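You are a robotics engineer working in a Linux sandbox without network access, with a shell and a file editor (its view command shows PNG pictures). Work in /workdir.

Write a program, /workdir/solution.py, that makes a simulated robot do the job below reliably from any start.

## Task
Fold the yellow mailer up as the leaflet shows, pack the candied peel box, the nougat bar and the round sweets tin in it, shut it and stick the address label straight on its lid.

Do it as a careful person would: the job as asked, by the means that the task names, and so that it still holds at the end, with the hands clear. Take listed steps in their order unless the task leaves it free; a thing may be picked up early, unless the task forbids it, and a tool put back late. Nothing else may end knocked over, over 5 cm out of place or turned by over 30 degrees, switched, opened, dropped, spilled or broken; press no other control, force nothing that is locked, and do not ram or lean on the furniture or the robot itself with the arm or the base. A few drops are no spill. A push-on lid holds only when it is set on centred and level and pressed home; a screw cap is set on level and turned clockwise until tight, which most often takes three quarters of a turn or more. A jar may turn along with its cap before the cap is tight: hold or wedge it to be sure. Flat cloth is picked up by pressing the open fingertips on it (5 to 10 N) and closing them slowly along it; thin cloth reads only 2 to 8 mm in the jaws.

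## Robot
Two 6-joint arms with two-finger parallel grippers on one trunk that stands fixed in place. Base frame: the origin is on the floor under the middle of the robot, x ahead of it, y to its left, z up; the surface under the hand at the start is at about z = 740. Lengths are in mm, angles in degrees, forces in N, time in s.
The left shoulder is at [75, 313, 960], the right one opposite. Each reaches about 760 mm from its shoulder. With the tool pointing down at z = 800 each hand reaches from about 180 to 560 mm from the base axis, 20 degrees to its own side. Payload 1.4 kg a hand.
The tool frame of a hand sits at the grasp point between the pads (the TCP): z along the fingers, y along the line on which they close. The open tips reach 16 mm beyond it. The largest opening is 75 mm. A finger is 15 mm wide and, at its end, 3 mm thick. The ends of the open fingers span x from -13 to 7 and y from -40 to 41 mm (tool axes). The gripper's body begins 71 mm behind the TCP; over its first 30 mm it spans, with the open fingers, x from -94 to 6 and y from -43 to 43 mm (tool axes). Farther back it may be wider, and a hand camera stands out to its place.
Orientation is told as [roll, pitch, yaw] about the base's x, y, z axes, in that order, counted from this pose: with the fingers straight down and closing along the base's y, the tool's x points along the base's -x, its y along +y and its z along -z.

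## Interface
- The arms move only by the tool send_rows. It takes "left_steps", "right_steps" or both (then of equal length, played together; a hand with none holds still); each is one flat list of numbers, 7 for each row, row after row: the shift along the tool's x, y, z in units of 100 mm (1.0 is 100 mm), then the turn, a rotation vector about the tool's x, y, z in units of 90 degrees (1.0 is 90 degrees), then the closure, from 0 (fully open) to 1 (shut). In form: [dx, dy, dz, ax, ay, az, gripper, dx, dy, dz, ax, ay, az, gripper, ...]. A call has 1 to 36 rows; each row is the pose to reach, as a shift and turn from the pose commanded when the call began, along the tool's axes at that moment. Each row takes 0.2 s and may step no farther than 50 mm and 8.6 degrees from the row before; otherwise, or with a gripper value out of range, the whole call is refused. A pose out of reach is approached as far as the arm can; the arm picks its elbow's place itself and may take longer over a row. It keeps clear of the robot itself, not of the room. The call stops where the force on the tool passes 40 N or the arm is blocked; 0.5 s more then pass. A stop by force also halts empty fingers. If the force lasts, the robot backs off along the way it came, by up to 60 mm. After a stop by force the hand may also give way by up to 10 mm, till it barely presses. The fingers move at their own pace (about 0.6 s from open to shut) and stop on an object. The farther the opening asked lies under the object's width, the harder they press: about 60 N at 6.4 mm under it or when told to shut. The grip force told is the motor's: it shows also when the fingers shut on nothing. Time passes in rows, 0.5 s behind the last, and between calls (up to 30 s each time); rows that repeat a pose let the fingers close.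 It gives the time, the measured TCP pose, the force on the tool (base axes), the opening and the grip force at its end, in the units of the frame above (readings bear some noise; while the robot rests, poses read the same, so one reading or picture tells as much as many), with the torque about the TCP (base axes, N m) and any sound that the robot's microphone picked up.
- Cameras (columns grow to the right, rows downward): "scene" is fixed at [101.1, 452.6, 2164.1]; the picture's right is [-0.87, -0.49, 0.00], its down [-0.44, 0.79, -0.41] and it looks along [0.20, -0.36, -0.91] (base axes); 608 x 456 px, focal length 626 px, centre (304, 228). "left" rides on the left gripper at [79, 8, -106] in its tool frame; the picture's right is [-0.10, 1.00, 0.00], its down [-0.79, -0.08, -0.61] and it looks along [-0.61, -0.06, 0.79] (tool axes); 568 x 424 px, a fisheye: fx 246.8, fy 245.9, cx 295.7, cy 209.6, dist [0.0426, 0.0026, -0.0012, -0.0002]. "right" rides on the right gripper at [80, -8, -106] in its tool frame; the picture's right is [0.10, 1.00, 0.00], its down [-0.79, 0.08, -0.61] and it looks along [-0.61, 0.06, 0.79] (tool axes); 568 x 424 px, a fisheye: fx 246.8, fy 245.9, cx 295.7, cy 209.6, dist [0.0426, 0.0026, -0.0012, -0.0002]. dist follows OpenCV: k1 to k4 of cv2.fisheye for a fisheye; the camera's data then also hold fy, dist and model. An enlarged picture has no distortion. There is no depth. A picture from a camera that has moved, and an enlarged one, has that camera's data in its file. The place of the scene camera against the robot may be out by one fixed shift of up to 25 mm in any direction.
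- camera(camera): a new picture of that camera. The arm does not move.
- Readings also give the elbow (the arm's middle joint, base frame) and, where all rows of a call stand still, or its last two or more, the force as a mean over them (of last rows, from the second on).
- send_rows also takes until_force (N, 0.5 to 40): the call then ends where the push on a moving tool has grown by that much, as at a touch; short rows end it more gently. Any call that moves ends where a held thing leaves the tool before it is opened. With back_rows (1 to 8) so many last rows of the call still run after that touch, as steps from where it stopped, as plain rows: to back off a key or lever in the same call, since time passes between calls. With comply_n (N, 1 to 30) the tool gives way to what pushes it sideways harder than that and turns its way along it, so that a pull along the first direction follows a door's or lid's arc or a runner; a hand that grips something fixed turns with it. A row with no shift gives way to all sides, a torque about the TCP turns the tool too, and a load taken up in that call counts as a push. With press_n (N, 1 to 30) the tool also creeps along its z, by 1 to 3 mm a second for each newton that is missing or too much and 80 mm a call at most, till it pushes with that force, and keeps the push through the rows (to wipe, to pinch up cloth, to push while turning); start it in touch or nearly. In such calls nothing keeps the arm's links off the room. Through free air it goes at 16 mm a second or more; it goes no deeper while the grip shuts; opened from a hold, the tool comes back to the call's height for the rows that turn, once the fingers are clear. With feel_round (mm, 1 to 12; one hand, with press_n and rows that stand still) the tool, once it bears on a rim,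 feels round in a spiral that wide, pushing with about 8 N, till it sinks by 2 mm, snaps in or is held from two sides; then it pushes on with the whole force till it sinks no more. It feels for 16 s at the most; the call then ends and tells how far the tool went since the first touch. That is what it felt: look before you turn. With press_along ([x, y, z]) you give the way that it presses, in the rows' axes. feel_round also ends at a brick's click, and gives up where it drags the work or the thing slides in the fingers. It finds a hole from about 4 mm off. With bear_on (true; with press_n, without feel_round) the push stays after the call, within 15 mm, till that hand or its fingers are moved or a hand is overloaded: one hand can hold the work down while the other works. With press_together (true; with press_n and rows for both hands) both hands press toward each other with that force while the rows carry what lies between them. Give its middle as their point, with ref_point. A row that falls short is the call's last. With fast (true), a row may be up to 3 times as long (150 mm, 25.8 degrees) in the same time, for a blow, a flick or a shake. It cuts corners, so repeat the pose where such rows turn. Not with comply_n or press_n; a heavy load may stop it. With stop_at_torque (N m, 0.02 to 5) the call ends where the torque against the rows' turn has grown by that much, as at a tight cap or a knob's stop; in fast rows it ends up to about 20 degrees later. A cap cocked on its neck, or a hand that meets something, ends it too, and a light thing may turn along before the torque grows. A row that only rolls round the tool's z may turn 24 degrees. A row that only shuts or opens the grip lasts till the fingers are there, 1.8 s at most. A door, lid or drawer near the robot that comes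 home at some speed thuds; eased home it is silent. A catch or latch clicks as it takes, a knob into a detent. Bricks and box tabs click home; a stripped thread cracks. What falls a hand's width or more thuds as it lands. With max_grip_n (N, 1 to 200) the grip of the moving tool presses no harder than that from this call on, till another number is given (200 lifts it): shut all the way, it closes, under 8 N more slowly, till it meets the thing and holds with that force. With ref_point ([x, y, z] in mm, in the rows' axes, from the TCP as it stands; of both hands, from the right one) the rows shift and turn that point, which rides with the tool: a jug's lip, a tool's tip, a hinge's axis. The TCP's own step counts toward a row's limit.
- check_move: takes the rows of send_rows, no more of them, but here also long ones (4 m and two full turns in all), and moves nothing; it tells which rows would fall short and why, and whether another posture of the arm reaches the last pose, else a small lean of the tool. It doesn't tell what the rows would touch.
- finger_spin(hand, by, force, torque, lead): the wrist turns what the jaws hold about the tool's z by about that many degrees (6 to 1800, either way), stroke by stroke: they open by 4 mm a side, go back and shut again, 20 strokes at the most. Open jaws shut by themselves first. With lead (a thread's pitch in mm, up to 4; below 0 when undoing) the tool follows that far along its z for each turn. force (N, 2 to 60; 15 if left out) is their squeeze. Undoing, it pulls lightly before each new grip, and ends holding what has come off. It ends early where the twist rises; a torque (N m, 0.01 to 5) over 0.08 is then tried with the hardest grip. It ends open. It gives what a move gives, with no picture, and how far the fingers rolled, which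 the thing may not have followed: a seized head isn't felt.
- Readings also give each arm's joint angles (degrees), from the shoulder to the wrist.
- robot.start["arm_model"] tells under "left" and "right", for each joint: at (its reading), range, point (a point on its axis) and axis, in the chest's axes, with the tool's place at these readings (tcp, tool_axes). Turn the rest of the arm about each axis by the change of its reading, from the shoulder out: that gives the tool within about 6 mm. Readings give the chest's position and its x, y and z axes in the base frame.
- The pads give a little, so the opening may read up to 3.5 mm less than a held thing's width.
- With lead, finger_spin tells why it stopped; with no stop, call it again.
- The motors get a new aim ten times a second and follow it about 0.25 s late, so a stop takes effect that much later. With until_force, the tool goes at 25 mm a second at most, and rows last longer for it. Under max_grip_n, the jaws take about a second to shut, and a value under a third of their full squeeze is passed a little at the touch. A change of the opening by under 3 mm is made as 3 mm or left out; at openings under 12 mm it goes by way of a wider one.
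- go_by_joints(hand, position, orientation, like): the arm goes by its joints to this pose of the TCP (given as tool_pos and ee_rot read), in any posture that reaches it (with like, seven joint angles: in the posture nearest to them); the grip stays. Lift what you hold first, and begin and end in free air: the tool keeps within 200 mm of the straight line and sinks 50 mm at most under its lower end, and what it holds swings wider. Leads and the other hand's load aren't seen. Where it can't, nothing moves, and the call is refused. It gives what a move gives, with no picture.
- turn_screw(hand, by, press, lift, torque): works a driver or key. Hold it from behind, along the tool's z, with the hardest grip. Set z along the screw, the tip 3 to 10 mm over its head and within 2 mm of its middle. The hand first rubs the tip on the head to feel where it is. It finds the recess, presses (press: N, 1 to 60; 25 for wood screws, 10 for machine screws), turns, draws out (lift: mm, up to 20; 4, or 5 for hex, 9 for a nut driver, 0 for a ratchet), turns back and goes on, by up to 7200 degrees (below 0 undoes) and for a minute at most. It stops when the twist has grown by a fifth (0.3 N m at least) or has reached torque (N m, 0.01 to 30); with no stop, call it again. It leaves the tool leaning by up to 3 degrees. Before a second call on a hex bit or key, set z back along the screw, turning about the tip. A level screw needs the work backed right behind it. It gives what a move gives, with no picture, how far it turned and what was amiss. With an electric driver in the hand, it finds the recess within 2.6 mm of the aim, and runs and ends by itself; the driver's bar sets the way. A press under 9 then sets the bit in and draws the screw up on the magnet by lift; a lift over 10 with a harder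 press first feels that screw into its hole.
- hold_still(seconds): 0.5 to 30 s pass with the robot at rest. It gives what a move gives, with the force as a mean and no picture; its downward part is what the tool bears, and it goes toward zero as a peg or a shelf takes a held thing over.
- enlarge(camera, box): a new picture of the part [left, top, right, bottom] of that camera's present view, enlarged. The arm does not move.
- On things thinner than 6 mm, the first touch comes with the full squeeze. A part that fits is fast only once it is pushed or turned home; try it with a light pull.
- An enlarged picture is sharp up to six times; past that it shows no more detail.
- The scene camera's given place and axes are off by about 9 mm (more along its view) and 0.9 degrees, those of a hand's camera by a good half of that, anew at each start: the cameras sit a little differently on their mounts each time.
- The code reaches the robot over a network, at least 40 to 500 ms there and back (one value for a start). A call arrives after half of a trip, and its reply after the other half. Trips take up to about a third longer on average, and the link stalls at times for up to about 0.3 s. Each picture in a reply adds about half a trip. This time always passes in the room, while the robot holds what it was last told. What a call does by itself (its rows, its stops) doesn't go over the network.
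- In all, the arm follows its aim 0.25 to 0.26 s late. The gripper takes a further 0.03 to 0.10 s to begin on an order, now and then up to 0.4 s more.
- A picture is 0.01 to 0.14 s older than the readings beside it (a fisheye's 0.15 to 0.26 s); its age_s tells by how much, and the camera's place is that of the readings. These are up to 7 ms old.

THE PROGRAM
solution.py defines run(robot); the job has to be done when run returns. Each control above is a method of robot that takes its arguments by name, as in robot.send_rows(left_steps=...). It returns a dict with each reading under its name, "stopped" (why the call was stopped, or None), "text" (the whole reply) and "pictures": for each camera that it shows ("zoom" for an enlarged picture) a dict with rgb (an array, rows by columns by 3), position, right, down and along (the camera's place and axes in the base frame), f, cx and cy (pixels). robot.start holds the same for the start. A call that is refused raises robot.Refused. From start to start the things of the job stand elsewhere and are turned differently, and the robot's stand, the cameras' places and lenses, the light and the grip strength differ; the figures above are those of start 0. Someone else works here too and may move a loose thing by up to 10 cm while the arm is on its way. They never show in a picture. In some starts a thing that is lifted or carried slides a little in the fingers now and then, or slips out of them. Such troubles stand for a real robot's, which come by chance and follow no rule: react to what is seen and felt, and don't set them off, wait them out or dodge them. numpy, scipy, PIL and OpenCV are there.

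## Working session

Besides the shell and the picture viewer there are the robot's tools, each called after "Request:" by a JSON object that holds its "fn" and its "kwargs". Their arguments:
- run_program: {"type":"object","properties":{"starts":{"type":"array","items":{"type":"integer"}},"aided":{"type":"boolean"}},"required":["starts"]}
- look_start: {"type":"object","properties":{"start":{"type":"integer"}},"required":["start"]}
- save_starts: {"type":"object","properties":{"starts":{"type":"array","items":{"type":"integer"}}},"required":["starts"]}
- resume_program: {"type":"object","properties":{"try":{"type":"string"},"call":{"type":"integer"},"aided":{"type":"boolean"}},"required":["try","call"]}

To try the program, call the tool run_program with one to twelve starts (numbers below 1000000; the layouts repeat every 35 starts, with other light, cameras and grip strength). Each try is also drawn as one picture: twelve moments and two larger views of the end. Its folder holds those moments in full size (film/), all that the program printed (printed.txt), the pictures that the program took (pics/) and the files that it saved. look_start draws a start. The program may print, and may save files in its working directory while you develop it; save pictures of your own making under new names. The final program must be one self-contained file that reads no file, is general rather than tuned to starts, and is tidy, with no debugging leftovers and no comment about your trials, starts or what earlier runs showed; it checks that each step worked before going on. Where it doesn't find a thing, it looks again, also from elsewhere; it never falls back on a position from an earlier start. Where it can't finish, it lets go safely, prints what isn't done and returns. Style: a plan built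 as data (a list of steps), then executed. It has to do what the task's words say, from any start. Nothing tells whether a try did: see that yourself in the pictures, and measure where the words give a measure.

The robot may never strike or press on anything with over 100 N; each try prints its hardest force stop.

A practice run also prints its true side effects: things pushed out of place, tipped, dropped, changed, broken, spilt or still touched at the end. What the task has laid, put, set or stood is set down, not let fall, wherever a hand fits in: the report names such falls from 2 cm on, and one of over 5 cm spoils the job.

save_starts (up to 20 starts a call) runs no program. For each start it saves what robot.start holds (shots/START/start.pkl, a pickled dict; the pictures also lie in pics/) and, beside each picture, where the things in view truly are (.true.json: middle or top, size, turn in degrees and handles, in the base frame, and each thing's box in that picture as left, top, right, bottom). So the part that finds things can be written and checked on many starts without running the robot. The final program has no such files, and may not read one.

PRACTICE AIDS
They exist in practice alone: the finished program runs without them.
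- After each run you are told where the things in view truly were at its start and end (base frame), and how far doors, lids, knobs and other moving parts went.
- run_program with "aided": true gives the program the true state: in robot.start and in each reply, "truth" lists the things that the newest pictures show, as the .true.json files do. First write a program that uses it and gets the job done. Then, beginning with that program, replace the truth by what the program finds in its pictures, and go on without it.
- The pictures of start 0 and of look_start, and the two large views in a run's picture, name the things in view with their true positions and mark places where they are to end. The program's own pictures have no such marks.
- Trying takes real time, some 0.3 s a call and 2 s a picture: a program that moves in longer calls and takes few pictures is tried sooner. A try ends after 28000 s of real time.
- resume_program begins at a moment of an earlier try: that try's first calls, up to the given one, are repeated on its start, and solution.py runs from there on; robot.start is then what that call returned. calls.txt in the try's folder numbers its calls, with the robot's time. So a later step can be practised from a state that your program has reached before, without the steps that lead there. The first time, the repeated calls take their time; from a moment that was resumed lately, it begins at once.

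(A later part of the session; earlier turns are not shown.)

View /workdir/pics/t.png

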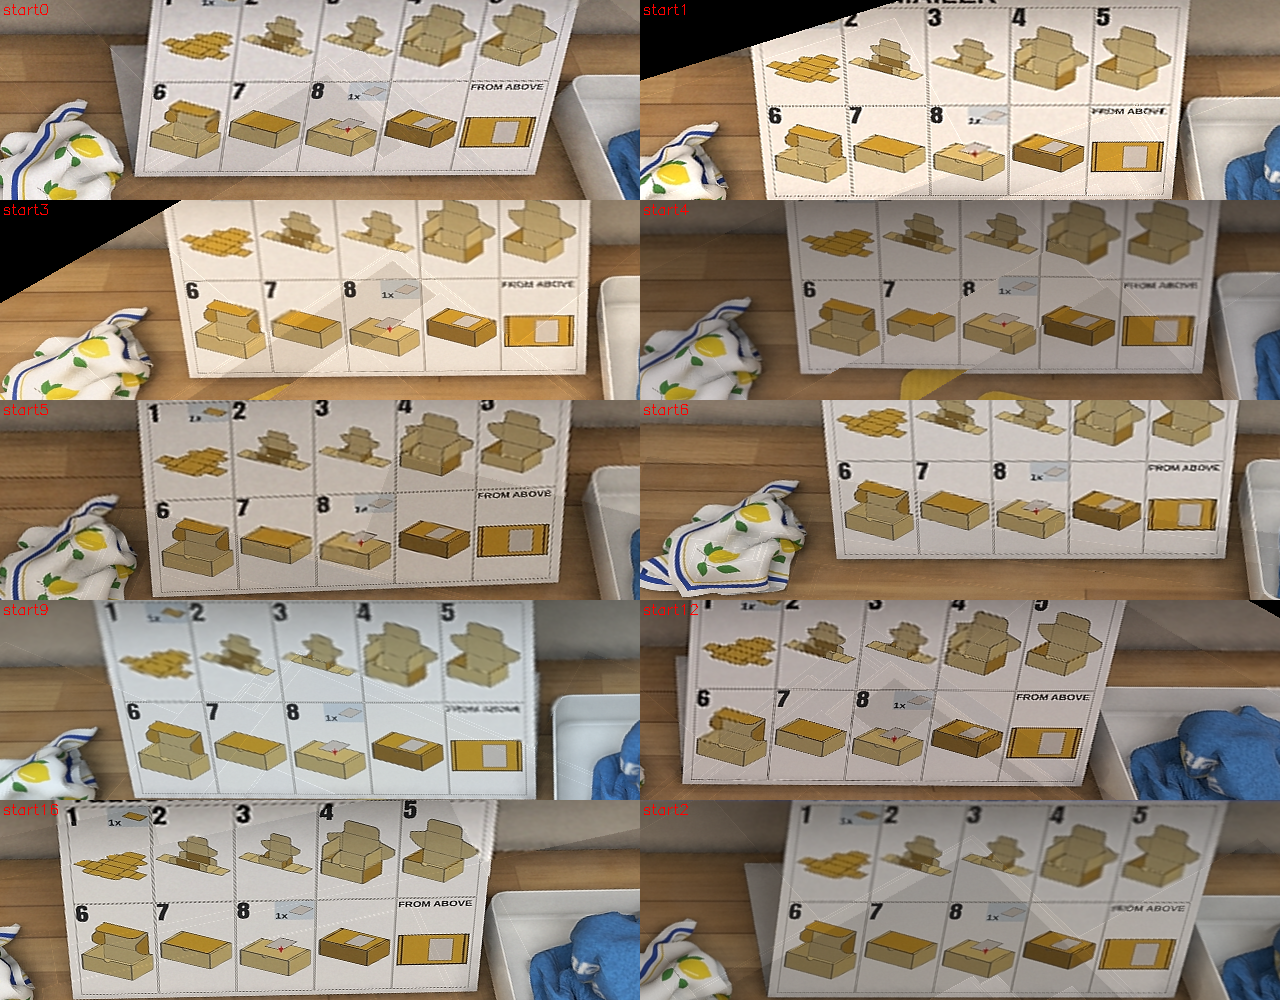

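```bash
cd /workdir; wc -l dev/*.py; cat dev/ctl.py
```

```text
    25 dev/base.py
   383 dev/ctl.py
    50 dev/dry.py
    36 dev/dryall.py
    13 dev/drysol.py
     8 dev/ed.py
    31 dev/fake.py
   341 dev/fold.py
    41 dev/geo.py
   134 dev/goods.py
   125 dev/harness.py
    87 dev/kin.py
   146 dev/label.py
   174 dev/lid.py
   170 dev/mailer.py
    14 dev/offl.py
    77 dev/plan.py
    14 dev/show.py
     9 dev/stats.py
   181 dev/steps.py
   122 dev/things.py
   155 dev/vis.py
  2336 total
from vis import *
import re
from harness import note_miss, log
from collections import namedtuple

HANDS = ('left', 'right')
STIFFNESS = np.radians([80, 80, 80, 10, 10, 10.])      # N m a degree
FRICTION = np.array([0.3, 1.0, 0.65, 0.75, 0.6, 0.55])    # degrees by which each joint trails its order


OPEN = 75.
Way = namedtuple('Way', 'pose force gap', defaults=((0, 0, 0), None))     # where to be, how to push there, the jaws' opening


class Trouble(Exception):
    """A step that can't be carried on."""


def gravity(hand, q):
    """Torque (N m) that the arm's own weight puts on each joint."""
    P, A, T = arm_frames(hand, q)
    masses = [(1.4, (P[1] + P[2]) / 2, 1), (1.0, (P[2] + P[3]) / 2, 2), (0.4, (P[3] + P[4]) / 2, 3), (0.35, P[4], 4),
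              (0.65, apply(T, [-35, 0, -95]), 5)]
    return np.array([sum(9.81e-3 * m * ((c - P[j])[0] * A[j, 1] - (c - P[j])[1] * A[j, 0]) for m, c, k in masses if k >= j)
                     for j in range(6)])


def between(A, B, t):
    d = untwist(inv(A) @ B)
    return A @ twist(d * t)


def distance(A, B):
    d = untwist(inv(A) @ B)
    return np.linalg.norm(d[:3]), np.linalg.norm(d[3:])


TIP = np.array([0, 0, 16.])
BULK = np.array([(87, 0, -117, 26), (-44, 0, -166, 55), (-44, 0, -110, 32), *[(x, y, -64, 10) for x in (-90, 0) for y in (-55, 55)]])   # balls round a hand
DECK = np.array([(40, 0, 872), (120, 410, 22)])       # its middle and half its size


def hand_balls(gap):
    """Balls that stand for a hand with this opening, all but its fingertips."""
    edges = [(x, side * (gap + thick) / 2, z, thick / 2) for side in (-1, 1)
             for x, z, thick in ((2, -12, 8), (-31, -12, 8), (-1, -32, 15), (-52, -34, 15), (-5, -52, 25), (-45, -56, 25), (-85, -58, 25))]
    return np.vstack([BULK, edges])


def clearance(T, gap, frame, low, high):
    """How far a hand at this pose keeps from a block with these corners in that frame."""
    balls = hand_balls(gap)
    at = apply(inv(frame) @ T, balls[:, :3])
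    return float(np.min(np.linalg.norm(np.maximum(np.maximum(low - at, at - high), 0), axis=1) - balls[:, 3]))


class Arm:
    """One arm: what it reads, where its tool truly is, and what it was last told."""

    def __init__(self, hand, reply):
        self.hand = hand
        self.offset, self.flex, self.play = np.zeros(6), np.array([0, .1, .1, .8, .8, 0]), 0.25
        self.mount = np.eye(4)
        self.heading = np.zeros(6)
        self.slack, self.q = 0., None
        self.read(reply)
        self.force, self.gap, self.point = np.zeros(3), OPEN, TIP
        self.restart()

    def read(self, reply):
        self.reading = rigid(rpy2R(reply[self.hand + '_ee_rot']), reply[self.hand + '_tool_pos'])
        self.width = reply[self.hand + '_grip_width']
        q = np.delete(reply[self.hand + '_joint angles'], 2)
        fine = arm_joints(self.hand, self.reading)
        q = fine if fine is not None and np.abs(fine - q).max() < 0.3 else q
        if self.q is not None:
            self.slack = float(np.clip(self.slack + (q[0] - self.q[0]) / 0.25, -1, 1))
        self.q = q

    def restart(self):
        """After a call that was cut short, the motors aim at where the arm stands."""
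        self.force, self.heading = np.zeros(3), np.zeros(6)
        self.told, self.goal = self.reading.copy(), self.pose
        self.ordered = self.aimed = self.q.copy()

    def error(self, q, slack):
        """True joint angles less the read ones, in free air."""
        return self.offset + self.flex * gravity(self.hand, q) - np.eye(6)[0] * self.play * slack

    def torque(self, q, force):
        """What each joint has to give (N m) for this push of the tool."""
        P, A, T = arm_frames(self.hand, q)
        return np.sum(np.cross(apply(T, self.point) - P, force) * A, 1) * 1e-3

    @property
    def softness(self):
        """How far the tool gives to a push, in mm a newton."""
        levers = np.array([self.torque(self.q, way) for way in np.eye(3)])
        return np.radians(levers * (1 / STIFFNESS + self.flex)) @ levers.T * 1e3

    @property
    def lag(self):
        return apply(self.goal, self.point) - apply(self.pose, self.point)

    @property
    def pose(self):
        return arm_frames(self.hand, self.q + self.error(self.q, self.slack) - self.flex * self.torque(self.q, self.force))[2]

    @property
    def tip(self):
        return apply(self.pose, TIP)

    def margin(self, T):
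        """What is left at a true pose to the nearest joint limit (degrees) or to the robot's deck (mm)."""
        q = arm_joints(self.hand, T)
        if q is None:
            return -99.
        parts = np.vstack([apply(T, BULK[:, :3]), arm_frames(self.hand, q)[0][3]])
        deck = np.linalg.norm(np.maximum(np.abs(parts - DECK[0]) - DECK[1], 0), axis=1) - np.r_[BULK[:, 3], 45]
        q = q - self.offset
        return float(min(*(np.minimum(q - LIMITS[:, 0], LIMITS[:, 1] - q) - [0, 0, 16, 0, 0, 0]), *deck))

    def orders(self, ways):
        """Poses to tell the motors, so that the tool passes these true poses and pushes with these forces."""
        out, at, heading, slack = [], self.aimed if np.linalg.norm(self.force) > 5 else self.q, self.heading, self.slack
        for T, force, _ in ways:
            true = arm_joints(self.hand, T)
            if true is None:
                raise Trouble(f'the {self.hand} arm is too short for its path')
            q = true - self.error(true, slack)
            if abs(q[0] - at[0]) > 0.3:
                slack = np.sign(q[0] - at[0])
                q = true - self.error(true, slack)
            torque = self.torque(true, force)
            q = q + self.flex * torque
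            moved = np.abs(q - at) > 0.12
            heading = np.where(moved, np.sign(q - at), heading)
            at = np.where(moved, q, at)
            order = np.clip(q + heading * FRICTION + torque / STIFFNESS, LIMITS[:, 0] + 4, LIMITS[:, 1] - 4)
            out.append(arm_frames(self.hand, order)[2])
        self.heading, self.aimed, self.ordered = heading, q, order
        return out


class Rig:
    """Both arms and the cameras."""

    def __init__(self, robot):
        self.robot, self.reply = robot, robot.start
        self.arm = {h: Arm(h, robot.start) for h in HANDS}
        self.scene = View(robot.start['pictures']['scene'])
        self.clicks = 0

    def take(self, reply):
        self.reply = reply
        self.clicks += sum(line.count('click') for line in reply['text'].splitlines() if line.startswith('heard'))
        for arm in self.arm.values():
            arm.read(reply)

    def wait(self, seconds):
        self.take(self.robot.hold_still(seconds=seconds))

    def move(self, speed=150., settle=0, options=None, again=3, **paths):
        """Take the tools through waypoints (one, or a list): each a true pose, or a Way."""
        dense = {}
        for h, path in paths.items():
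            arm = self.arm[h]
            ways = [Way(arm.goal, arm.force, arm.gap)]
            for way in path if isinstance(path, list) else [path]:
                way = way if isinstance(way, Way) else Way(way)
                ways.append(way._replace(force=np.array(way.force, float), gap=ways[-1].gap if way.gap is None else way.gap))
            if ways[1].gap > arm.width > arm.gap:
                ways[0] = ways[0]._replace(gap=arm.width)
            costs = [max(d / speed, a / min(speed / 3, 32), np.linalg.norm(p.force - q.force) / 20, abs(p.gap - q.gap) / 100) / 0.2
                     for p, q in zip(ways, ways[1:]) for d, a in [distance(p.pose, q.pose)]]
            dense[h] = (ways, np.r_[0, np.cumsum(np.maximum(costs, 1e-6))])
        count = max(int(np.ceil(marks[-1] - 1e-3)) for _, marks in dense.values()) or 1
        rows = {}
        for h, (ways, marks) in dense.items():
            rows[h] = []
            for t in np.interp(np.linspace(0, marks[-1], count + 1)[1:], marks, np.arange(len(ways))):
                k = min(int(t), len(ways) - 2)
                p, q, t = ways[k], ways[k + 1], t - k
                gap = p.gap + t * (q.gap - p.gap)
                rows[h].append(Way(between(p.pose, q.pose, t), p.force + t * (q.force - p.force), q.gap if gap < 12 else gap))
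        rest = self.play(rows, settle, options or {})
        if rest and again > 0:
            blocked = 'passed its limit' in self.why
            self.move(min(speed, 100) / 2 if blocked else speed, settle, options, again - (3 if blocked else 1), **rest)
        elif rest:
            raise Trouble('a hand met something in its way')

    def play(self, rows, settle, options):
        """Send the rows; where a stop on force cuts them short, tell which are left."""
        told = {h: self.arm[h].orders(ways) for h, ways in rows.items()}
        last, steps = {h: self.arm[h].told for h in rows}, []
        for k in range(len(next(iter(rows.values())))):
            n = max(int(max(d / 48, a / 8.3)) + 1 for d, a in (distance(last[h], told[h][k]) for h in rows))
            steps += [{h: (between(last[h], told[h][k], (i + 1) / n), rows[h][k].gap, k) for h in rows} for i in range(n)]
            last = {h: told[h][k] for h in rows}
        steps += [steps[-1]] * settle
        for h, ways in rows.items():
            self.arm[h].goal, self.arm[h].force, self.arm[h].gap = ways[-1]
        for first in range(0, len(steps), 36):
            part = steps[first:first + 36]
            self.take(self.robot.send_rows(**options, **{
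                h + '_steps': [float(x) for step in part for x in (*untwist(inv(self.arm[h].told) @ step[h][0]) / [100, 100, 100, 90, 90, 90],
                                                                   np.clip(1 - step[h][1] / OPEN, 0, 1))] for h in rows}))
            for h in rows:
                self.arm[h].told = part[-1][h][0]
            short = [h for h in HANDS if self.reply['stopped'] or f'{h} hand out of reach' in self.reply['text']]
            holding = {h: Way(a.goal, a.force) for h, a in self.arm.items() if h in short and h not in rows and a.force.any()}
            for h in short:
                self.arm[h].restart()
            why = self.reply['stopped'] or ''
            row = re.search(r'row (\d+).*(passed its limit|left the tool)', why)
            if holding:
                self.move(30, again=0, **holding)
            self.why = why
            if short:
                return row and {h: rows[h][part[max(int(row[1]) - 2, 0)][h][2]:] for h in rows}

    def trim(self, hand, gain=1.):
        """In free air and at rest: learn what the motors were truly told from where the arm has got to."""
        arm = self.arm[hand]
        arm.told = arm_frames(hand, arm.ordered + gain * (arm.q - arm.aimed))[2]

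    def reach(self, speed=150., within=1.5, options=None, **paths):
        """Move through free air, and correct till the fingertips are there."""
        self.move(speed, 2, options, **paths)
        paths = {h: self.arm[h].goal for h in paths}
        for _ in range(3):
            misses = {h: np.linalg.norm(self.arm[h].tip - apply(T, TIP)) for h, T in paths.items()}
            note_miss(self, misses)
            if max(misses.values()) > max(within, 25):
                raise Trouble('a hand met something in its way')
            for h in paths:
                self.trim(h)
            paths = {h: T for h, T in paths.items() if misses[h] > within or distance(self.arm[h].pose, T)[1] > max(within, 1.5)}
            if not paths:
                return
            self.move(speed, 1, **paths)

    def route(self, hand, *poses):
        """Poses on the way through these ones, with the joints turning evenly between them."""
        joints = [arm_joints(hand, T) for T in (self.arm[hand].goal, *poses)]
        if any(q is None for q in joints):
            raise Trouble(f'the {hand} arm is too short for its path')
        return [arm_frames(hand, a + (b - a) * t)[2] for a, b in zip(joints, joints[1:]) for t in np.linspace(0, 1, 9)[1:]]

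    def look(self, camera, box=None):
        """A new picture, with the camera where it truly is."""
        if box is None:
            view = View(self.robot.camera(camera=camera)['pictures'][camera])
        else:
            view = View(self.robot.enlarge(camera=camera, box=[int(x) for x in box])['pictures']['zoom'])
        if camera == 'scene':
            view.pose = self.scene.pose.copy()
        else:
            arm = self.arm[camera]
            view.pose = arm.pose @ arm.told_mount @ arm.mount
        return view

    def zoom(self, points, margin=10):
        """The scene camera's picture of the part where these points lie."""
        px = self.scene.project(points)
        height, width = self.scene.rgb.shape[:2]
        low, high = np.clip(px.min(0) - margin, 0, [width - 40, height - 40]), np.clip(px.max(0) + margin, 40, [width, height])
        return self.look('scene', [*low, *high])


def tool_pose(tip, along, straight):
    """Tool pose with the fingertips' middle at `tip`, the fingers `along`, and their straight edge (the camera's side) toward `straight`."""
    z = np.asarray(along, float) / np.linalg.norm(along)
    x = np.asarray(straight, float) - z * (np.asarray(straight, float) @ z)
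    x /= np.linalg.norm(x)
    return rigid(np.array([x, np.cross(z, x), z]).T, np.asarray(tip, float) - 16 * z)


def park_pose(hand):
    return tool_pose([230, -470 * SIDE[hand], 960], [0, 0, -1], [-1, 0, 0])


def survey_poses(arm, blank):
    """Poses from which a hand's camera sees the flat blank, with the joints well spread."""
    s, poses = SIDE[arm.hand], []
    out = blank[:3, 3] - [60, -300 * s, TABLE]
    out /= np.linalg.norm(out)
    across = np.cross([0, 0, s], out)
    for ahead, aside, height, lean, tilt, spin in [(-70, -60, 150, 0, 0, -40), (-110, 10, 90, 35, -20, -10), (-20, -70, 80, 25, 30, 50),
                                                   (20, 0, 110, 10, 0, 0), (40, 60, 90, 40, 15, 30), (-40, 80, 100, 15, -25, -45),
                                                   (-60, 20, 70, 50, 20, -20), (-30, -30, 130, 0, -10, 80)]:
        R = rot(out, -s * tilt) @ rot(np.cross(out, [0, 0, 1]), lean) @ rot([0, 0, s], spin)
        T = tool_pose(blank[:3, 3] + ahead * out + aside * across + [0, 0, height], R @ [0, 0, -1], R @ -out)
        if arm.margin(T) > 8:
            poses.append(T)
    return poses


def calibrate(rig, blank, sights, tips):
    """Fit both arms' errors, the hand cameras' mounts and the blank's pose to what the cameras saw."""
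    loads = [gravity(h, q) for h, q, _, _ in sights]
    usual = np.r_[np.zeros(6), [.1, .1, .8, .8], .25, np.zeros(6)]
    spread = np.r_[np.full(6, 2.), [.08, .15, .6, .6], .1, [4, 4, 10, .7, .7, .7]]

    def unpack(x):
        for h, part in zip(HANDS, x[3:].reshape(2, -1)):
            arm, p = rig.arm[h], usual + spread * part
            arm.offset, arm.flex, arm.play, arm.mount = p[:6], np.r_[0, p[6:10], 0], p[10], twist(p[11:])
        return blank @ twist([x[0] * 20, x[1] * 20, 0, 0, 0, x[2] * 1.5])

    def misfits(x):
        T, out = unpack(x), []
        for (h, q, slack, camera), load in zip(sights, loads):
            arm = rig.arm[h]
            model = arm_frames(h, q + arm.offset + arm.flex * load - np.eye(6)[0] * arm.play * slack)[2]
            out.append(untwist(inv(model) @ T @ camera @ inv(arm.told_mount @ arm.mount)))
        return np.array(out)

    def errors(x):
        out = [np.ravel(misfits(x) / [1.2, 1.2, 1.2, .3, .3, .3]), x]
        for h, view, points, px in tips:
            arm = rig.arm[h]
            out.append(np.ravel(view.project(points, arm.told_mount @ arm.mount) - px) / 1.)
        return np.concatenate(out)

    x = least_squares(errors, np.zeros(3 + 2 * len(usual)), loss='soft_l1', f_scale=2., max_nfev=12).x
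    return unpack(x), np.linalg.norm(misfits(x)[:, :3], axis=1)


def survey(rig):
    """Find the flat blank, and use it as a target to calibrate the arms and the cameras; tells whether it lay still and was seen well."""
    rig.reach(220, 30, **{h: park_pose(h) for h in HANDS})
    view = rig.look('scene')
    blank, score = find_blank(view)
    rig.scene.pose = fit_camera(view, blank, (8, 4, 2))[0]
    view = rig.zoom(apply(blank, BLANK))
    rig.scene.pose, _, met = fit_camera(view, blank, (6, 3, 2))
    sights, tips = [], []
    for h in HANDS:
        arm, closeups = rig.arm[h], []
        for T in survey_poses(arm, blank):
            rig.move(220, 4, **{h: T})
            raw = View(rig.robot.camera(camera=h)['pictures'][h])
            arm.told_mount = inv(arm.reading) @ raw.told
            pose, misfit, seen = fit_camera(raw, blank, (40, 25, 12, 6, 3, 2))
            if seen.sum() > 70 and np.median(np.abs(misfit)) < 0.7:
                sights.append((h, arm.q.copy(), arm.slack, inv(blank) @ pose))
            if len(closeups) < 3:
                closeups.append(View(rig.robot.enlarge(camera=h, box=[206, 130, 386, 260])['pictures']['zoom']))
        close = closeups[0]
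        close.pose, close.bright = arm.told_mount, np.max([c.bright for c in closeups], 0)
        found = fingertips(close, np.eye(4), arm.width)
        if found:
            tips.append((h, close, *found))
        rig.trim(h)
        rig.move(220, **{h: [between(arm.goal, park_pose(h), 0.4) + rigid(np.zeros((3, 3)), [0, 0, 40]) - np.diag([0, 0, 0, 1]), park_pose(h)]})
    view = rig.zoom(apply(blank, BLANK))
    pose, _, still = fit_camera(view, blank, (6, 3, 2))
    shift = np.abs(view.project(apply(blank, BLANK), pose) - view.project(apply(blank, BLANK))).max()
    log('survey', score, met.sum(), still.sum(), shift, len(sights))
    if shift > 3 or still.sum() < 0.7 * met.sum() or min(sum(s[0] == h for s in sights) for h in HANDS) < 3:
        return False
    placed, misfit = calibrate(rig, blank, sights, tips)
    rig.scene.pose = placed @ inv(blank) @ rig.scene.pose
    for arm in rig.arm.values():
        arm.goal = arm.pose
    rig.box = placed
    rig.debug = dict(sights=sights, tips=[(h, a, b) for h, _, a, b in tips], misfit=misfit)
    return True


def hand_pose(tip, straight, u=0., v=0., point=TIP):
    """Tool pose with its `point` at `tip` and its body leaning by these angles toward +u and +v."""
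    T = tool_pose(tip, [-np.tan(np.radians(u)), -np.tan(np.radians(v)), -1], straight)
    return T @ rigid(p=TIP - np.asarray(point))


def aim(tip, side, lean, azimuth=0., roll=0., point=TIP):
    """Tool pose with its `point` at `tip`, leaning toward that side (1: +u) and from there by `azimuth` toward +v; its camera is toward
    the robot, and `roll` turns the camera up."""
    R = rot([0, 0, side], azimuth) @ rot([0, side, 0], lean) @ rot([0, 0, -side], roll)
    return tool_pose(tip, R @ [0, 0, -1], R @ [0, -1, 0]) @ rigid(p=TIP - np.asarray(point))
```

```bash
cd /workdir; cat dev/lid.py dev/steps.py dev/harness.py
```

```text
from fold import *

LID_HINGE = np.array([54, 74.35])      # v and z of the lid's crease
LID = 102.6                            # from there to the tuck's crease
LID_PRINT = rectangle(-70.5, 70.5, 132.3, 224.3)


def radial(angle, along, off=0.):
    """A step in v and z: along a panel that leans by this angle toward the robot, and off its outer face."""
    c, s = polar(angle, 1)
    return np.array([off * c - along * s, along * c + off * s])


def lid_grip_pose(side, back=0.):
    """The jaws on the upright lid, reaching in over a flat wing."""
    return hand_pose([side * 60, 54, 140], [0, 0, 1], side * 66) @ rigid(p=[0, 0, -back])


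def hold_lid(rig, side):
    rig.arm[HAND[side]].point = TIP
    fly(rig, side, lid_grip_pose(side, 85), 50, 40, 3)
    rig.reach(80, 2, **{HAND[side]: rig.box @ lid_grip_pose(side)})
    go(rig, side, [Way(lid_grip_pose(side), gap=0)], 30, 5, max_grip_n=35)


def let_go_lid(rig, side):
    go(rig, side, [Way(lid_grip_pose(side), gap=30)], 30, 2)
    go(rig, side, [lid_grip_pose(side, 100)], 100)


def squeeze_flap(rig, side, at, gaps, seconds):
    """With one finger behind the lid and the other on a flap, narrow the jaws and let the fold set."""
    arm = rig.arm[HAND[side]]
    go(rig, side, [Way(at(g), gap=g) for g in np.linspace(*gaps, 4)], 25, 2, max_grip_n=30); note(rig, 'squeezed')
    rig.wait(seconds); note(rig, 'dwelt', [arm.hand])


def wing_hand(side, u, v, y):
    """The jaws across the upright lid, reaching in from the side; `y` tells which point between them goes to u and v."""
    return aim([side * u, v, 132], side, 55, 4, 82, [0, side * y, 16])


def fold_wing(rig, side, gap=20, seconds=6):
    arm, wide = rig.arm[HAND[side]], 58
    at = lambda a, off=0.: wing_hand(side, *(np.add([76.6, 54], polar(-a, 41)) + polar(90 - a, 4.5 + off)), -wide / 2 - 1.2)
    arm.point = np.array([0, -side * (wide / 2 + 1.2), 16])
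    fly(rig, side, moved(at(0, 14), side * 40), wide, 10, 4, 20)
    rig.reach(90, 2.5, **{arm.hand: rig.box @ at(0, 14)})
    bend(rig, side, at, (0, 0, -side), (0, 30, 60, 90, 125), (0, -2.3, 0))
    squeeze_flap(rig, side, lambda g: wing_hand(side, np.interp(g, [20, 40], [42, 48]), 56.5, g / 2), (40, gap), seconds)
    go(rig, side, [Way(wing_hand(side, u, 60, g / 2), gap=g) for u, g in ((48, 44), (80, 48), (125, 48), (185, 48))], 80); note(rig, 'wing off', [arm.hand])
    rig.mailer.state['rW' if side > 0 else 'lW'] = 85


def tuck_hand(side, v, z, y, lean=0.):
    """The jaws across the lid, reaching down on it; `y` tells which point between them goes to v and z."""
    return hand_pose([-side * 10, v, z], [side, 0, 0], side * 40, lean, [0, -side * y, 16])


def fold_tuck(rig, side, gap=47, seconds=6, depth=20):
    """Fold the tuck no farther than it needs to get in: it has to spring against the front wall to keep the lid shut."""
    arm, ridge = rig.arm[HAND[side]], LID_HINGE + [0, LID]
    wide = 60
    at = lambda a, off=0.: tuck_hand(side, *ridge + radial(a, np.interp(a, [50, 100], [52, 46]), 4 + off), -wide / 2 - 1.2, np.interp(a, [0, 60], [-3, 0]))
    arm.point = np.array([0, side * (wide / 2 + 1.2), 16])
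    fly(rig, side, at(0, 14), wide, 5, 2.5, 100)
    bend(rig, side, at, (1, 0, 0), (0, 25, 50, 75, 102), (0, -3.5, 0))
    squeeze_flap(rig, side, lambda g: tuck_hand(side, 56.5, ridge[1] - depth, g / 2), (gap + 6, gap), seconds)
    go(rig, side, [Way(tuck_hand(side, 60, z, g / 2), gap=g) for z, g in ((160, 54), (185, 54), (228, 54))], 80)
    leave(rig, side, 0, 150); note(rig, 'tuck off', [arm.hand])
    rig.mailer.state['tuck'] = 72


def front_grip_pose(side, back=0.):
    return hand_pose([side * (18 + back / 3), -54, 36 + back], [side, 0, 0], side * 25, -min(back / 3, 12))


def hold_front(rig, side):
    """Grip the front wall and hold the box down by it."""
    rig.arm[HAND[side]].point = TIP
    fly(rig, side, front_grip_pose(side, 50), 24, 5, 1.5, 60, [moved(front_grip_pose(side, 50), side * 140, -15, 30)])
    go(rig, side, [front_grip_pose(side, 30), front_grip_pose(side)], 70, 1)
    go(rig, side, [Way(front_grip_pose(side), gap=0)], 30, 5, max_grip_n=30)
    go(rig, side, [Way(front_grip_pose(side), -8 * UP)], 30)


def let_go_front(rig, side):
    go(rig, side, [front_grip_pose(side)], 30)
    go(rig, side, [Way(front_grip_pose(side), gap=24)], 30, 2)
    go(rig, side, [front_grip_pose(side, 30), front_grip_pose(side, 55), moved(front_grip_pose(side, 60), side * 130, -15, 10)], 100)


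def wall_top_pose(side, z):
    return aim([side * 85, -5, z], side, 38)


def hold_wall_top(rig, side):
    """Hold the box down with the shut fingertips on a side wall, outside of all that the lid sweeps."""
    rig.arm[HAND[side]].point = TIP
    fly(rig, side, wall_top_pose(side, 90), 0, 15, 1, 50)
    go(rig, side, [wall_top_pose(side, 77), Way(wall_top_pose(side, 77), -20 * UP)], 30)


def lid_way(side, lid, tuck=None, along=70, off=0., gap=OPEN, lean=0., push=0.):
    """One fingertip on the lid at this angle; the other, if an angle is given for the tuck, holds the tuck in."""
    rear = LID_HINGE + radial(lid, along, 1.35 + off)
    if tuck:
        span = rear - (LID_HINGE + radial(lid, LID) + radial(lid + tuck, 36, 1.35))
        gap, lean = np.linalg.norm(span), -np.degrees(np.arctan2(span[1], span[0]))
    return Way(hand_pose([-side * 5, *rear], [side, 0, 0], side * 30, lean, [6, -side * gap / 2, 16]), (0, *radial(lid, -1.5 * bool(tuck), -push)), gap)


def tip_lid(rig, side, top=62):
    """Bend the lid forward with the shut fingers, so that it stays about half open."""
    arm = rig.arm[HAND[side]]
    arm.point = np.array([6, 0, 16.])
    at = lambda a, off=3., along=84: lid_way(side, a, None, along, off, 0, np.interp(a, [0, 30], [0, -8])).pose
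    fly(rig, side, at(0, 16, 120), 0, 0, 3, 110)
    rig.reach(90, 2.5, **{arm.hand: rig.box @ at(0, 16)})
    bend(rig, side, at, (1, 0, 0), (0, 20, 42, top), (0, -2, 0))
    rig.wait(2); note(rig, 'tipped')
    go(rig, side, [at(45), at(32), raised(at(30), 30)], 80); note(rig, 'off')


def shut_lid(rig, side, tuck=120):
    arm = rig.arm[HAND[side]]
    arm.point = np.array([6, 0, 16.])
    way = lambda *a, **k: lid_way(side, *a, **k)
    travel(rig, side, [raised(way(34, off=6).pose, 50)], OPEN)
    rig.reach(80, 2, **{arm.hand: rig.box @ way(34, off=6).pose}); note(rig, 'astride')
    go(rig, side, [way(34, gap=60, lean=-3), way(34, 102), way(35, tuck)], 30, 3); note(rig, 'pinched')
    for a in (43, 51, 59):
        go(rig, side, [way(a, tuck, push=(a - 40) / 16)], 40, 2); note(rig, f'lid {a}')
    go(rig, side, [way(65, gap=66, lean=-8, push=2.2)], 50, 1); note(rig, 'opened')
    for a in (75, 83, 90):
        go(rig, side, [way(a, push=3, lean=-3)], 40, 2); note(rig, f'lid {a}')
    go(rig, side, [way(90, lean=-3), raised(way(90).pose, 70)], 50)


def presser_pose(side, u, v, z):
    return hand_pose([u, v, z], [side, 0, 0], side * 22, 0)


def press_lid_home(rig, side, force=10):
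    at = lambda z: presser_pose(side, 0, -39, 75.7 + z)
    rig.arm[HAND[side]].point = TIP
    fly(rig, side, at(42), 0, 30, 1.5, 60)
    go(rig, side, [at(22), Way(at(0), -2 * UP), Way(at(0), -force * UP)], 30, 4)
    rig.wait(12); note(rig, 'pressed', [HAND[side]])
    go(rig, side, [Way(at(0), -2 * UP), at(10), at(45)], 40)


def printed_lid(view, state):
    """The mailer's state with the lid's angle and the place at which the frame printed on the lid lies best on the picture."""
    size = int(1.6 * view.f[0] / (view.pose[2, 3] - TABLE)) * 2 + 3
    lines = cv2.morphologyEx(view.yellow, cv2.MORPH_BLACKHAT, np.ones((size, size)))
    points = np.pad(edge_samples(LID_PRINT, 6.)[0], ((0, 0), (0, 1)))
    shifts = np.array([(x, y, 0) for x in np.arange(-4, 4.1, 0.8) for y in np.arange(-4, 4.1, 0.8)])
    fits = []
    for lid in range(30, 93, 2):
        for yaw in state['yaw'] + np.arange(-2, 2.1, 0.8):
            at = apply(Mailer.frames({**state, 'B': 90.5, 'lid': lid, 'yaw': yaw})['lid'], points)
            scores = view.sample(lines, view.project(at + shifts[:, None])).mean(1)
            fits.append((scores.max(), lid, yaw, *shifts[scores.argmax(), :2]))
    score, lid, yaw, x, y = max(fits)
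    log('lid', round(score, 2), lid, x.round(1), y.round(1), (yaw - state['yaw']).round(1))
    return {**state, 'lid': lid, 'yaw': yaw, 'x': state['x'] + x, 'y': state['y'] + y} if score > 0.2 else state


def see_lid(rig, angle, span):
    see(rig, lid=(angle, span))
    rig.mailer.state = printed_lid(rig.zoom(np.vstack(rig.mailer.corners(rig.mailer.state)), 6), rig.mailer.state)
    rig.box = rig.mailer.pose
    return rig.mailer.state['lid']
from label import *

NAME = {1: 'r', -1: 'l'}


def calibrate_arms(rig):
    if not survey(rig):
        return False
    log('misfit', rig.debug['misfit'], len(rig.debug['tips']))
    rig.mailer = Mailer(rig.box)
    rig.split = colour_split(rig.zoom(apply(rig.box, BLANK), 14), rig.mailer)
    return True


def measure_room(rig):
    """The room for folding lies between the board and the label's feeder, and as far back as the flat mailer reaches now."""
    board, label = find(rig, BOARD, -1), find(rig, LABEL, 1)
    park(rig, 1, -1)
    rig.left = apply(board, np.c_[BOARD.patches[1][1], np.zeros(4)])[:, 1].min()
    rig.right = apply(label, [(u, v, 0) for u in FEEDER[:, 0] for v in FEEDER[:, 1]])[:, 1].max()
    rig.far = apply(rig.box, BLANK)[:, 0].max()
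    log('room', rig.left, rig.right, rig.far)
    return True


def within(value, low, high):
    return np.clip(value, low, high) if low < high else (low + high) / 2


def place_blank(rig, left, right, nearest):
    """Have the flat mailer lie square, with this much room to the left and right of its middle."""
    x, low, high = max(min(rig.far - 301, 344), nearest), rig.right + right, rig.left - left
    y = within(within(-10, rig.right + 305, rig.left - 280), low + 10, high - 10)
    for slack in (0, 2, 6, 10, 14):
        state = see(rig)
        if (-7 - slack / 2 < state['x'] - x < 16 + slack and low - slack < state['y'] < high + slack and abs(state['y'] - y) < 40
                and abs(state['yaw'] + 90) < 5 + slack / 4):
            return
        slide_blank(rig, flat_pose(x, y, -90), max(rig.far, x + 301))
    raise Trouble('the flat mailer does not slide to its place')


def raise_flap(rig, name, room, *how):
    place_blank(rig, *room)
    held = peel(rig, *how)
    if name == 'B':
        see(rig, B=(12, 8), base=(8, 9))
        return held
    return see(rig, **{name: (15, 16)})[name] > 6 and held


def raise_back_wall(rig):
    hold_flap(rig, 1)
    rig.mailer.state['base'] = 0
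    see(rig, B=(10, 11))
    fold_back_wall(rig, -1)
    leave(rig, 1)
    park(rig, 1, -1)
    return see(rig, B=(75, 30), lid=(0, 10))['B'] > 70


def make_room(rig):
    push_away(rig, 400)
    park(rig, 1, -1)
    return see(rig, B=(None, 6), lid=(None, 4))['x'] > 385


def raise_front_wall(rig):
    side = 1 if rig.box[1, 3] > 30 else -1
    hold_flap(rig, -side)
    fold_front_wall(rig, side, max(rig.mailer.state['F'] - 2, 8))
    leave(rig, -side)
    park(rig, 1, -1)
    if see(rig, F=(60, 30), B=(None, 10))['F'] < 66:
        return False
    rig.mailer.state['F'] = 82
    return True


def fold_first_ears(rig):
    hold_base(rig, 1)
    fold_ear(rig, -1, -1)
    fold_ear(rig, -1, 1)
    leave(rig, -1, 50, 90)
    see(rig, F=(70, 2), B=(62, 20), lfe=(70, 30), lbe=(70, 30))
    set_upright(rig, -1)
    see(rig, F=(84, 2), B=(80, 10))
    return True


def lock_first_side(rig):
    roll_side(rig, -1)
    if not lock_wall(rig, -1):
        raise Trouble('the tabs of a side wall did not click into the base')
    rig.mailer.state.update(lO=90, lT=90, lI=90, lfe=90, lbe=90, F=87, B=87)
    let_go_base(rig, 1)
    park(rig, 1)
    see(rig, B=(87, 3))
    drag(rig, -1, flat_pose(400, max(rig.right + 330, 10), -90))
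    press_wall(rig, -1, 22, rows=3, lean=4)
    see(rig, B=(87, 3))
    return True


def fold_second_ears(rig):
    fold_ear(rig, 1, -1)
    fold_ear(rig, 1, 1)
    park(rig, 1)
    see(rig, B=(87, 4), rfe=(70, 30), rbe=(70, 30))
    return True


def lock_second_side(rig):
    roll_side(rig, 1)
    if not lock_wall(rig, 1):
        raise Trouble('the tabs of a side wall did not click into the base')
    rig.mailer.state.update(rO=90, rT=90, rI=90, rfe=90, rbe=90, F=90, B=90)
    let_go_wall(rig, 1)
    park(rig, 1)
    drag(rig, -1, flat_pose(392, 15, -90))
    let_go_wall(rig, -1)
    park(rig, -1)
    see(rig, B=(90, 2), lid=(0, 5), lW=(0, 15), rW=(0, 15))
    return True


def fold_lid_flaps(rig):
    hold_lid(rig, -1)
    fold_tuck(rig, 1)
    fold_wing(rig, 1)
    hold_front(rig, 1)
    let_go_lid(rig, -1)
    fold_wing(rig, -1)
    let_go_front(rig, 1)
    park(rig, 1, -1)
    see(rig, lid=(0, 10), tuck=(72, 8), lW=(90, 25), rW=(90, 25))
    return True


def close_lid(rig):
    hold_wall_top(rig, 1)
    if rig.mailer.state['lid'] < 25:
        tip_lid(rig, -1)
    shut_lid(rig, -1)
    go(rig, 1, [wall_top_pose(1, 77), moved(wall_top_pose(1, 110), 40)])
    park(rig, 1, -1)
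    rig.mailer.state.update(tuck=90, lW=90, rW=90)
    return see_lid(rig, 72, 15) > 60


def latch_lid(rig):
    if rig.mailer.state['lid'] < 87:
        press_lid_home(rig, -1)
        park(rig, -1)
        see_lid(rig, 85, 5)
    return rig.mailer.state['lid'] > 83


PLAN = [
    ('calibrate the arms on the flat mailer', calibrate_arms),
    ('find room for folding', measure_room),
    ('lift the left side flap', raise_flap, 'lI', (256, 246, 330), [-1], (168.5, 0), (1, 0), (0, -1), 8, 15, 45),
    ('lift the right side flap', raise_flap, 'rI', (218, 281, 330), [1], (168.5, 0), (1, 0), (0, -1), 8, 15, 45),
    ('lift the front wall', raise_flap, 'F', (230, 246, 344), [1, -1], (45, -56), (0, -1), (1, 0), 11, 18, 55),
    ('lift the back wall', raise_flap, 'B', (260, 250, 322), [1, -1], (108, 52), (0, 1), (1, 0), 15, 23, 55),
    ('fold the back wall up', raise_back_wall),
    ('make room at the front wall', make_room),
    ('fold the front wall up', raise_front_wall),
    ('fold the left ears in', fold_first_ears),
    ('roll and lock the left side wall', lock_first_side),
    ('fold the right ears in', fold_second_ears),
    ('roll and lock the right side wall', lock_second_side),
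    ('pack the round sweets tin', pack, SWEETS_TIN),
    ('pack the candied peel box', pack, PEEL_BOX),
    ('pack the nougat bar', pack, NOUGAT_BAR),
    ("fold the lid's wings and tuck flap in", fold_lid_flaps),
    ('tuck the lid in', close_lid),
    ('press the lid home', latch_lid),
    ('lay the address label on the lid', stick_label),
    ('press the label down', press_label),
]
"""Dev only: logs calls, saves the rig's state after each step so a try can be resumed."""
import pickle, os, glob, time, traceback, numpy as np
np.set_printoptions(suppress=True, linewidth=220, precision=1)
LOG = None; FINE = False
def log(*a):
    print(*a, file=LOG, flush=True)
SHORT = {'front wall':'F','back wall':'B','right front ear':'rfe','left front ear':'lfe','right back ear':'rbe','left back ear':'lbe','right outer wall':'rO','left outer wall':'lO',
 'right wall top':'rT','left wall top':'lT','right inner wall':'rI','left inner wall':'lI','right lid wing':'rW','left lid wing':'lW'}
def angles(truth):
    out = []
    for t in truth or []:
        n = t['name'].replace('yellow mailer ', '')
        if 'now' in t and abs(t['now']) > 1.6: out.append(f"{SHORT.get(n, n)}={t['now']:.{int(abs(t['now'])<10 or FINE)}f}")
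        if t['name'] == 'yellow mailer': out.append(f"box={t['centre'][0]:.0f},{t['centre'][1]:.0f},{t['yaw']:.0f},t{t['tilt']}")
    return ' '.join(sorted(out))
class Spy:
    def __init__(s, robot, n=0):
        s._r, s.n, s.start, s.Refused, s.truth, s.t = robot, n, robot.start, robot.Refused, robot.start.get('truth'), 0
    def __getattr__(s, name):
        f = getattr(s._r, name)
        def call(**kw):
            s.n += 1
            r = f(**kw)
            s.truth = r.get('truth', s.truth); s.t = r.get('time_s', s.t)
            extra = [l for l in r['text'].split('\n') if not l.startswith(('time_s', 'left_', 'right_', 'chest', 'left joints', 'right joints', 'taken')) and 'times; it has' not in l and not l.startswith(('stops so far', 'stopped in row'))]
            if extra or r['stopped']: log(f'   !{s.n} {name}', r['stopped'], extra)
            return r
        return call
def start(robot, Rig, state=None):
    global LOG
    LOG = open('log.txt', 'w')
    if state:
        run, n = state
        rig = pickle.load(open(glob.glob(f'/workdir/runs/{run}*/state_{n}.pkl')[0], 'rb'))
        rig.robot = Spy(robot, n); rig.__dict__.setdefault('clicks', 0)
        for a in rig.arm.values(): a.__dict__.setdefault('point', np.array([0, 0, 16.])); a.__dict__.setdefault('gap', 75 * (1 - a.__dict__.get('grip', 0)))
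    else:
        rig = Rig(Spy(robot))
    return rig
def save(rig, name=''):
    spy = rig.robot; rig.robot = None; reply = rig.reply
    rig.reply = {k: v for k, v in reply.items() if k not in ('pictures', 'truth')}
    rig.view = rig.votes = None
    pickle.dump(rig, open(f'state_{spy.n}.pkl', 'wb')); rig.robot = spy
    log(f'== {name} call {spy.n} t={spy.t}', angles(spy.truth))
def note(rig, name='', hands=('left', 'right')):
    B = np.linalg.inv(rig.box); s = ''
    for h in hands:
        a = rig.arm[h]; p = B @ a.pose; g = B @ a.goal; tip = (p[:3, :3] @ a.point + p[:3, 3]).round(); lean = np.degrees(np.arctan2(-p[:2, 2], -p[2, 2]))
        V = lambda x: ','.join(f'{k:.0f}' for k in x)
        s += f" {h[0]}:({V(tip)}) e({V(tip - (g[:3, 3] + g[:3, :3] @ a.point))}) L({V(lean)}) w{a.width:.1f} f{np.linalg.norm(rig.reply[h + '_force']):.0f}"
    log(f'{rig.robot.n} {name}{s} |', angles(rig.robot.truth), true_thing(rig, rig.watch) if getattr(rig, 'watch', None) else '')
DATA = []
def record(rig):
    r = rig.reply
    DATA.append({h: dict(told=a.told.copy(), q=a.q.copy(), F=r.get(h + '_mean force', r[h + '_force']), M=r[h + '_wrist_torque']) for h, a in rig.arm.items()})
    pickle.dump(DATA, open('data.pkl', 'wb'))
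def snap(rig, name, half=200, centre=(0, 40, 40), hands=()):
    import cv2
    from kin import apply
    c = np.array(centre); 
    v = rig.zoom(apply(rig.box, [c + [a * half, b * half * .8, 0] for a in (-1, 1) for b in (-1, 1)]), 0)
    ims = [v.rgb] + [cv2.resize(rig.look(h).rgb, (611, 456)) for h in hands]
    im = np.ascontiguousarray(np.hstack(ims)[:, :, ::-1]); cv2.putText(im, f'{rig.robot.n} {name}', (5, 18), 0, .6, (255, 255, 255), 2)
    cv2.imwrite(f'snap_{rig.robot.n:04d}.png', im)
    note(rig, name)
def overlay(rig, name='', hands=()):
    import cv2
    v, m = rig.view, rig.mailer
    im = np.ascontiguousarray(v.rgb[:, :, ::-1]).copy()
    for c in m.corners(m.state, v.pose[:3, 3]): cv2.polylines(im, [np.round(v.project(c) * 16).astype(np.int32)], True, (255, 60, 0), 1, cv2.LINE_AA, 4)
    im = np.hstack([cv2.resize(im, (608, 456))] + [cv2.resize(rig.look(h).rgb[:, :, ::-1], (611, 456)) for h in hands])
    cv2.putText(im, f'{rig.robot.n} {name}', (5, 18), 0, .6, (255, 255, 255), 2)
    cv2.imwrite(f'snap_{rig.robot.n:04d}.png', im)
def seen(rig, name='', pic=True, hands=(), **spans):
    from mailer import locate
    t = time.process_time(); q = locate(rig, **spans); s = rig.mailer.state
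    log(f'{rig.robot.n} SEE {name} {q} {time.process_time()-t:.1f}s', ' '.join(f'{k}={s[k]:.1f}' for k in ['x', 'y', 'yaw', *spans]), '|', angles(rig.robot.truth))
    if pic: overlay(rig, name, hands)
def attach(rig):
    from mailer import Mailer, colour_split
    from kin import apply
    rig.mailer = Mailer(rig.box)
    rig.split = colour_split(rig.zoom(np.vstack(rig.mailer.corners(rig.mailer.state)), 14), rig.mailer); log('split', rig.split)

def note_sight(rig, spans, share):
    s = rig.mailer.state
    log(f'{rig.robot.n} SEE {share:.2f}', ' '.join(f'{k}={s[k]:.0f}' for k in ['x', 'y', 'yaw', *spans]), '|', angles(rig.robot.truth))
    v = rig.view; pickle.dump((dict(rgb=v.rgb, pose=v.pose, f=v.f, centre=v.centre, dist=v.dist), dict(s), spans, rig.split, rig.robot.truth), open(f'see_{rig.robot.n:04d}.pkl', 'wb'))
def true_thing(rig, name):
    return ' '.join(f"{t['centre'][0]:.0f},{t['centre'][1]:.0f},{t['foot_top_z'][0]:.0f}-{t['foot_top_z'][1]:.0f},y{t['yaw']:.0f},t{t['tilt']}" for t in rig.robot.truth or [] if t['name'].endswith(name) and 'foot_top_z' in t)
def note_thing(rig, what, thing, pose, likeness):
    rig.watch = thing.name
    log(f'{rig.robot.n} THING {what} {thing.name[-6:]} {likeness:.2f}', ','.join(f'{x:.0f}' for x in (*pose[:3, 3], np.degrees(np.arctan2(pose[1, 0], pose[0, 0])))), '|', true_thing(rig, thing.name))
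def execute(robot, Rig, PLAN, state=None, stop=99, tries=2, before=None):
    rig = start(robot, Rig, state); rig.__dict__.setdefault('done', 0)
    try:
        if before: before(rig)
        for k in range(rig.done, min(len(PLAN), stop)):
            what, step, *args = PLAN[k]
            for n in range(tries):
                if step(rig, *args): break
                log('FAILED', k, what)
            else:
                print('gave up', k, what); return
            rig.done = k + 1; rig.watch = None; save(rig, f'{k} {what}')
        print('all done')
    except Exception as e:
        log('FAILED', rig.done, traceback.format_exc()); print('stopped', rig.done, repr(e)[:100])
    return rig
def find_state(robot, prefix):
    """The saved state of that run which belongs to the moment where this resumed try begins."""
    import re
    best = (9, None)
    for f in glob.glob(f'/workdir/runs/{prefix}*/log.txt'):
        for n, t in re.findall(r'^== .*call (\d+) t=([\d.]+)', open(f).read(), re.M):
            if abs(float(t) - robot.start['time_s']) < 8:
                old = pickle.load(open(f.replace('log.txt', f'state_{n}.pkl'), 'rb'))
                d = sum(np.abs(np.array(old.reply[h + '_joint angles']) - robot.start[h + '_joint angles']).sum() for h in ('left', 'right')) + abs(float(t) - robot.start['time_s'])
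                best = min(best, (d, (f.split('/')[-2], int(n))))
    return best[1]
def note_miss(rig, misses):
    if LOG and max(misses.values()) > 13: log(f'   miss {rig.robot.n}', {h: rig.arm[h].lag.round() for h in misses})
def keep_view(rig, v, name):
    pickle.dump((dict(rgb=v.rgb, pose=v.pose, f=v.f, centre=v.centre, dist=v.dist), dict(rig.mailer.state), {}, rig.split, rig.robot.truth), open(f'view_{rig.robot.n:04d}_{name}.pkl', 'wb'))
```

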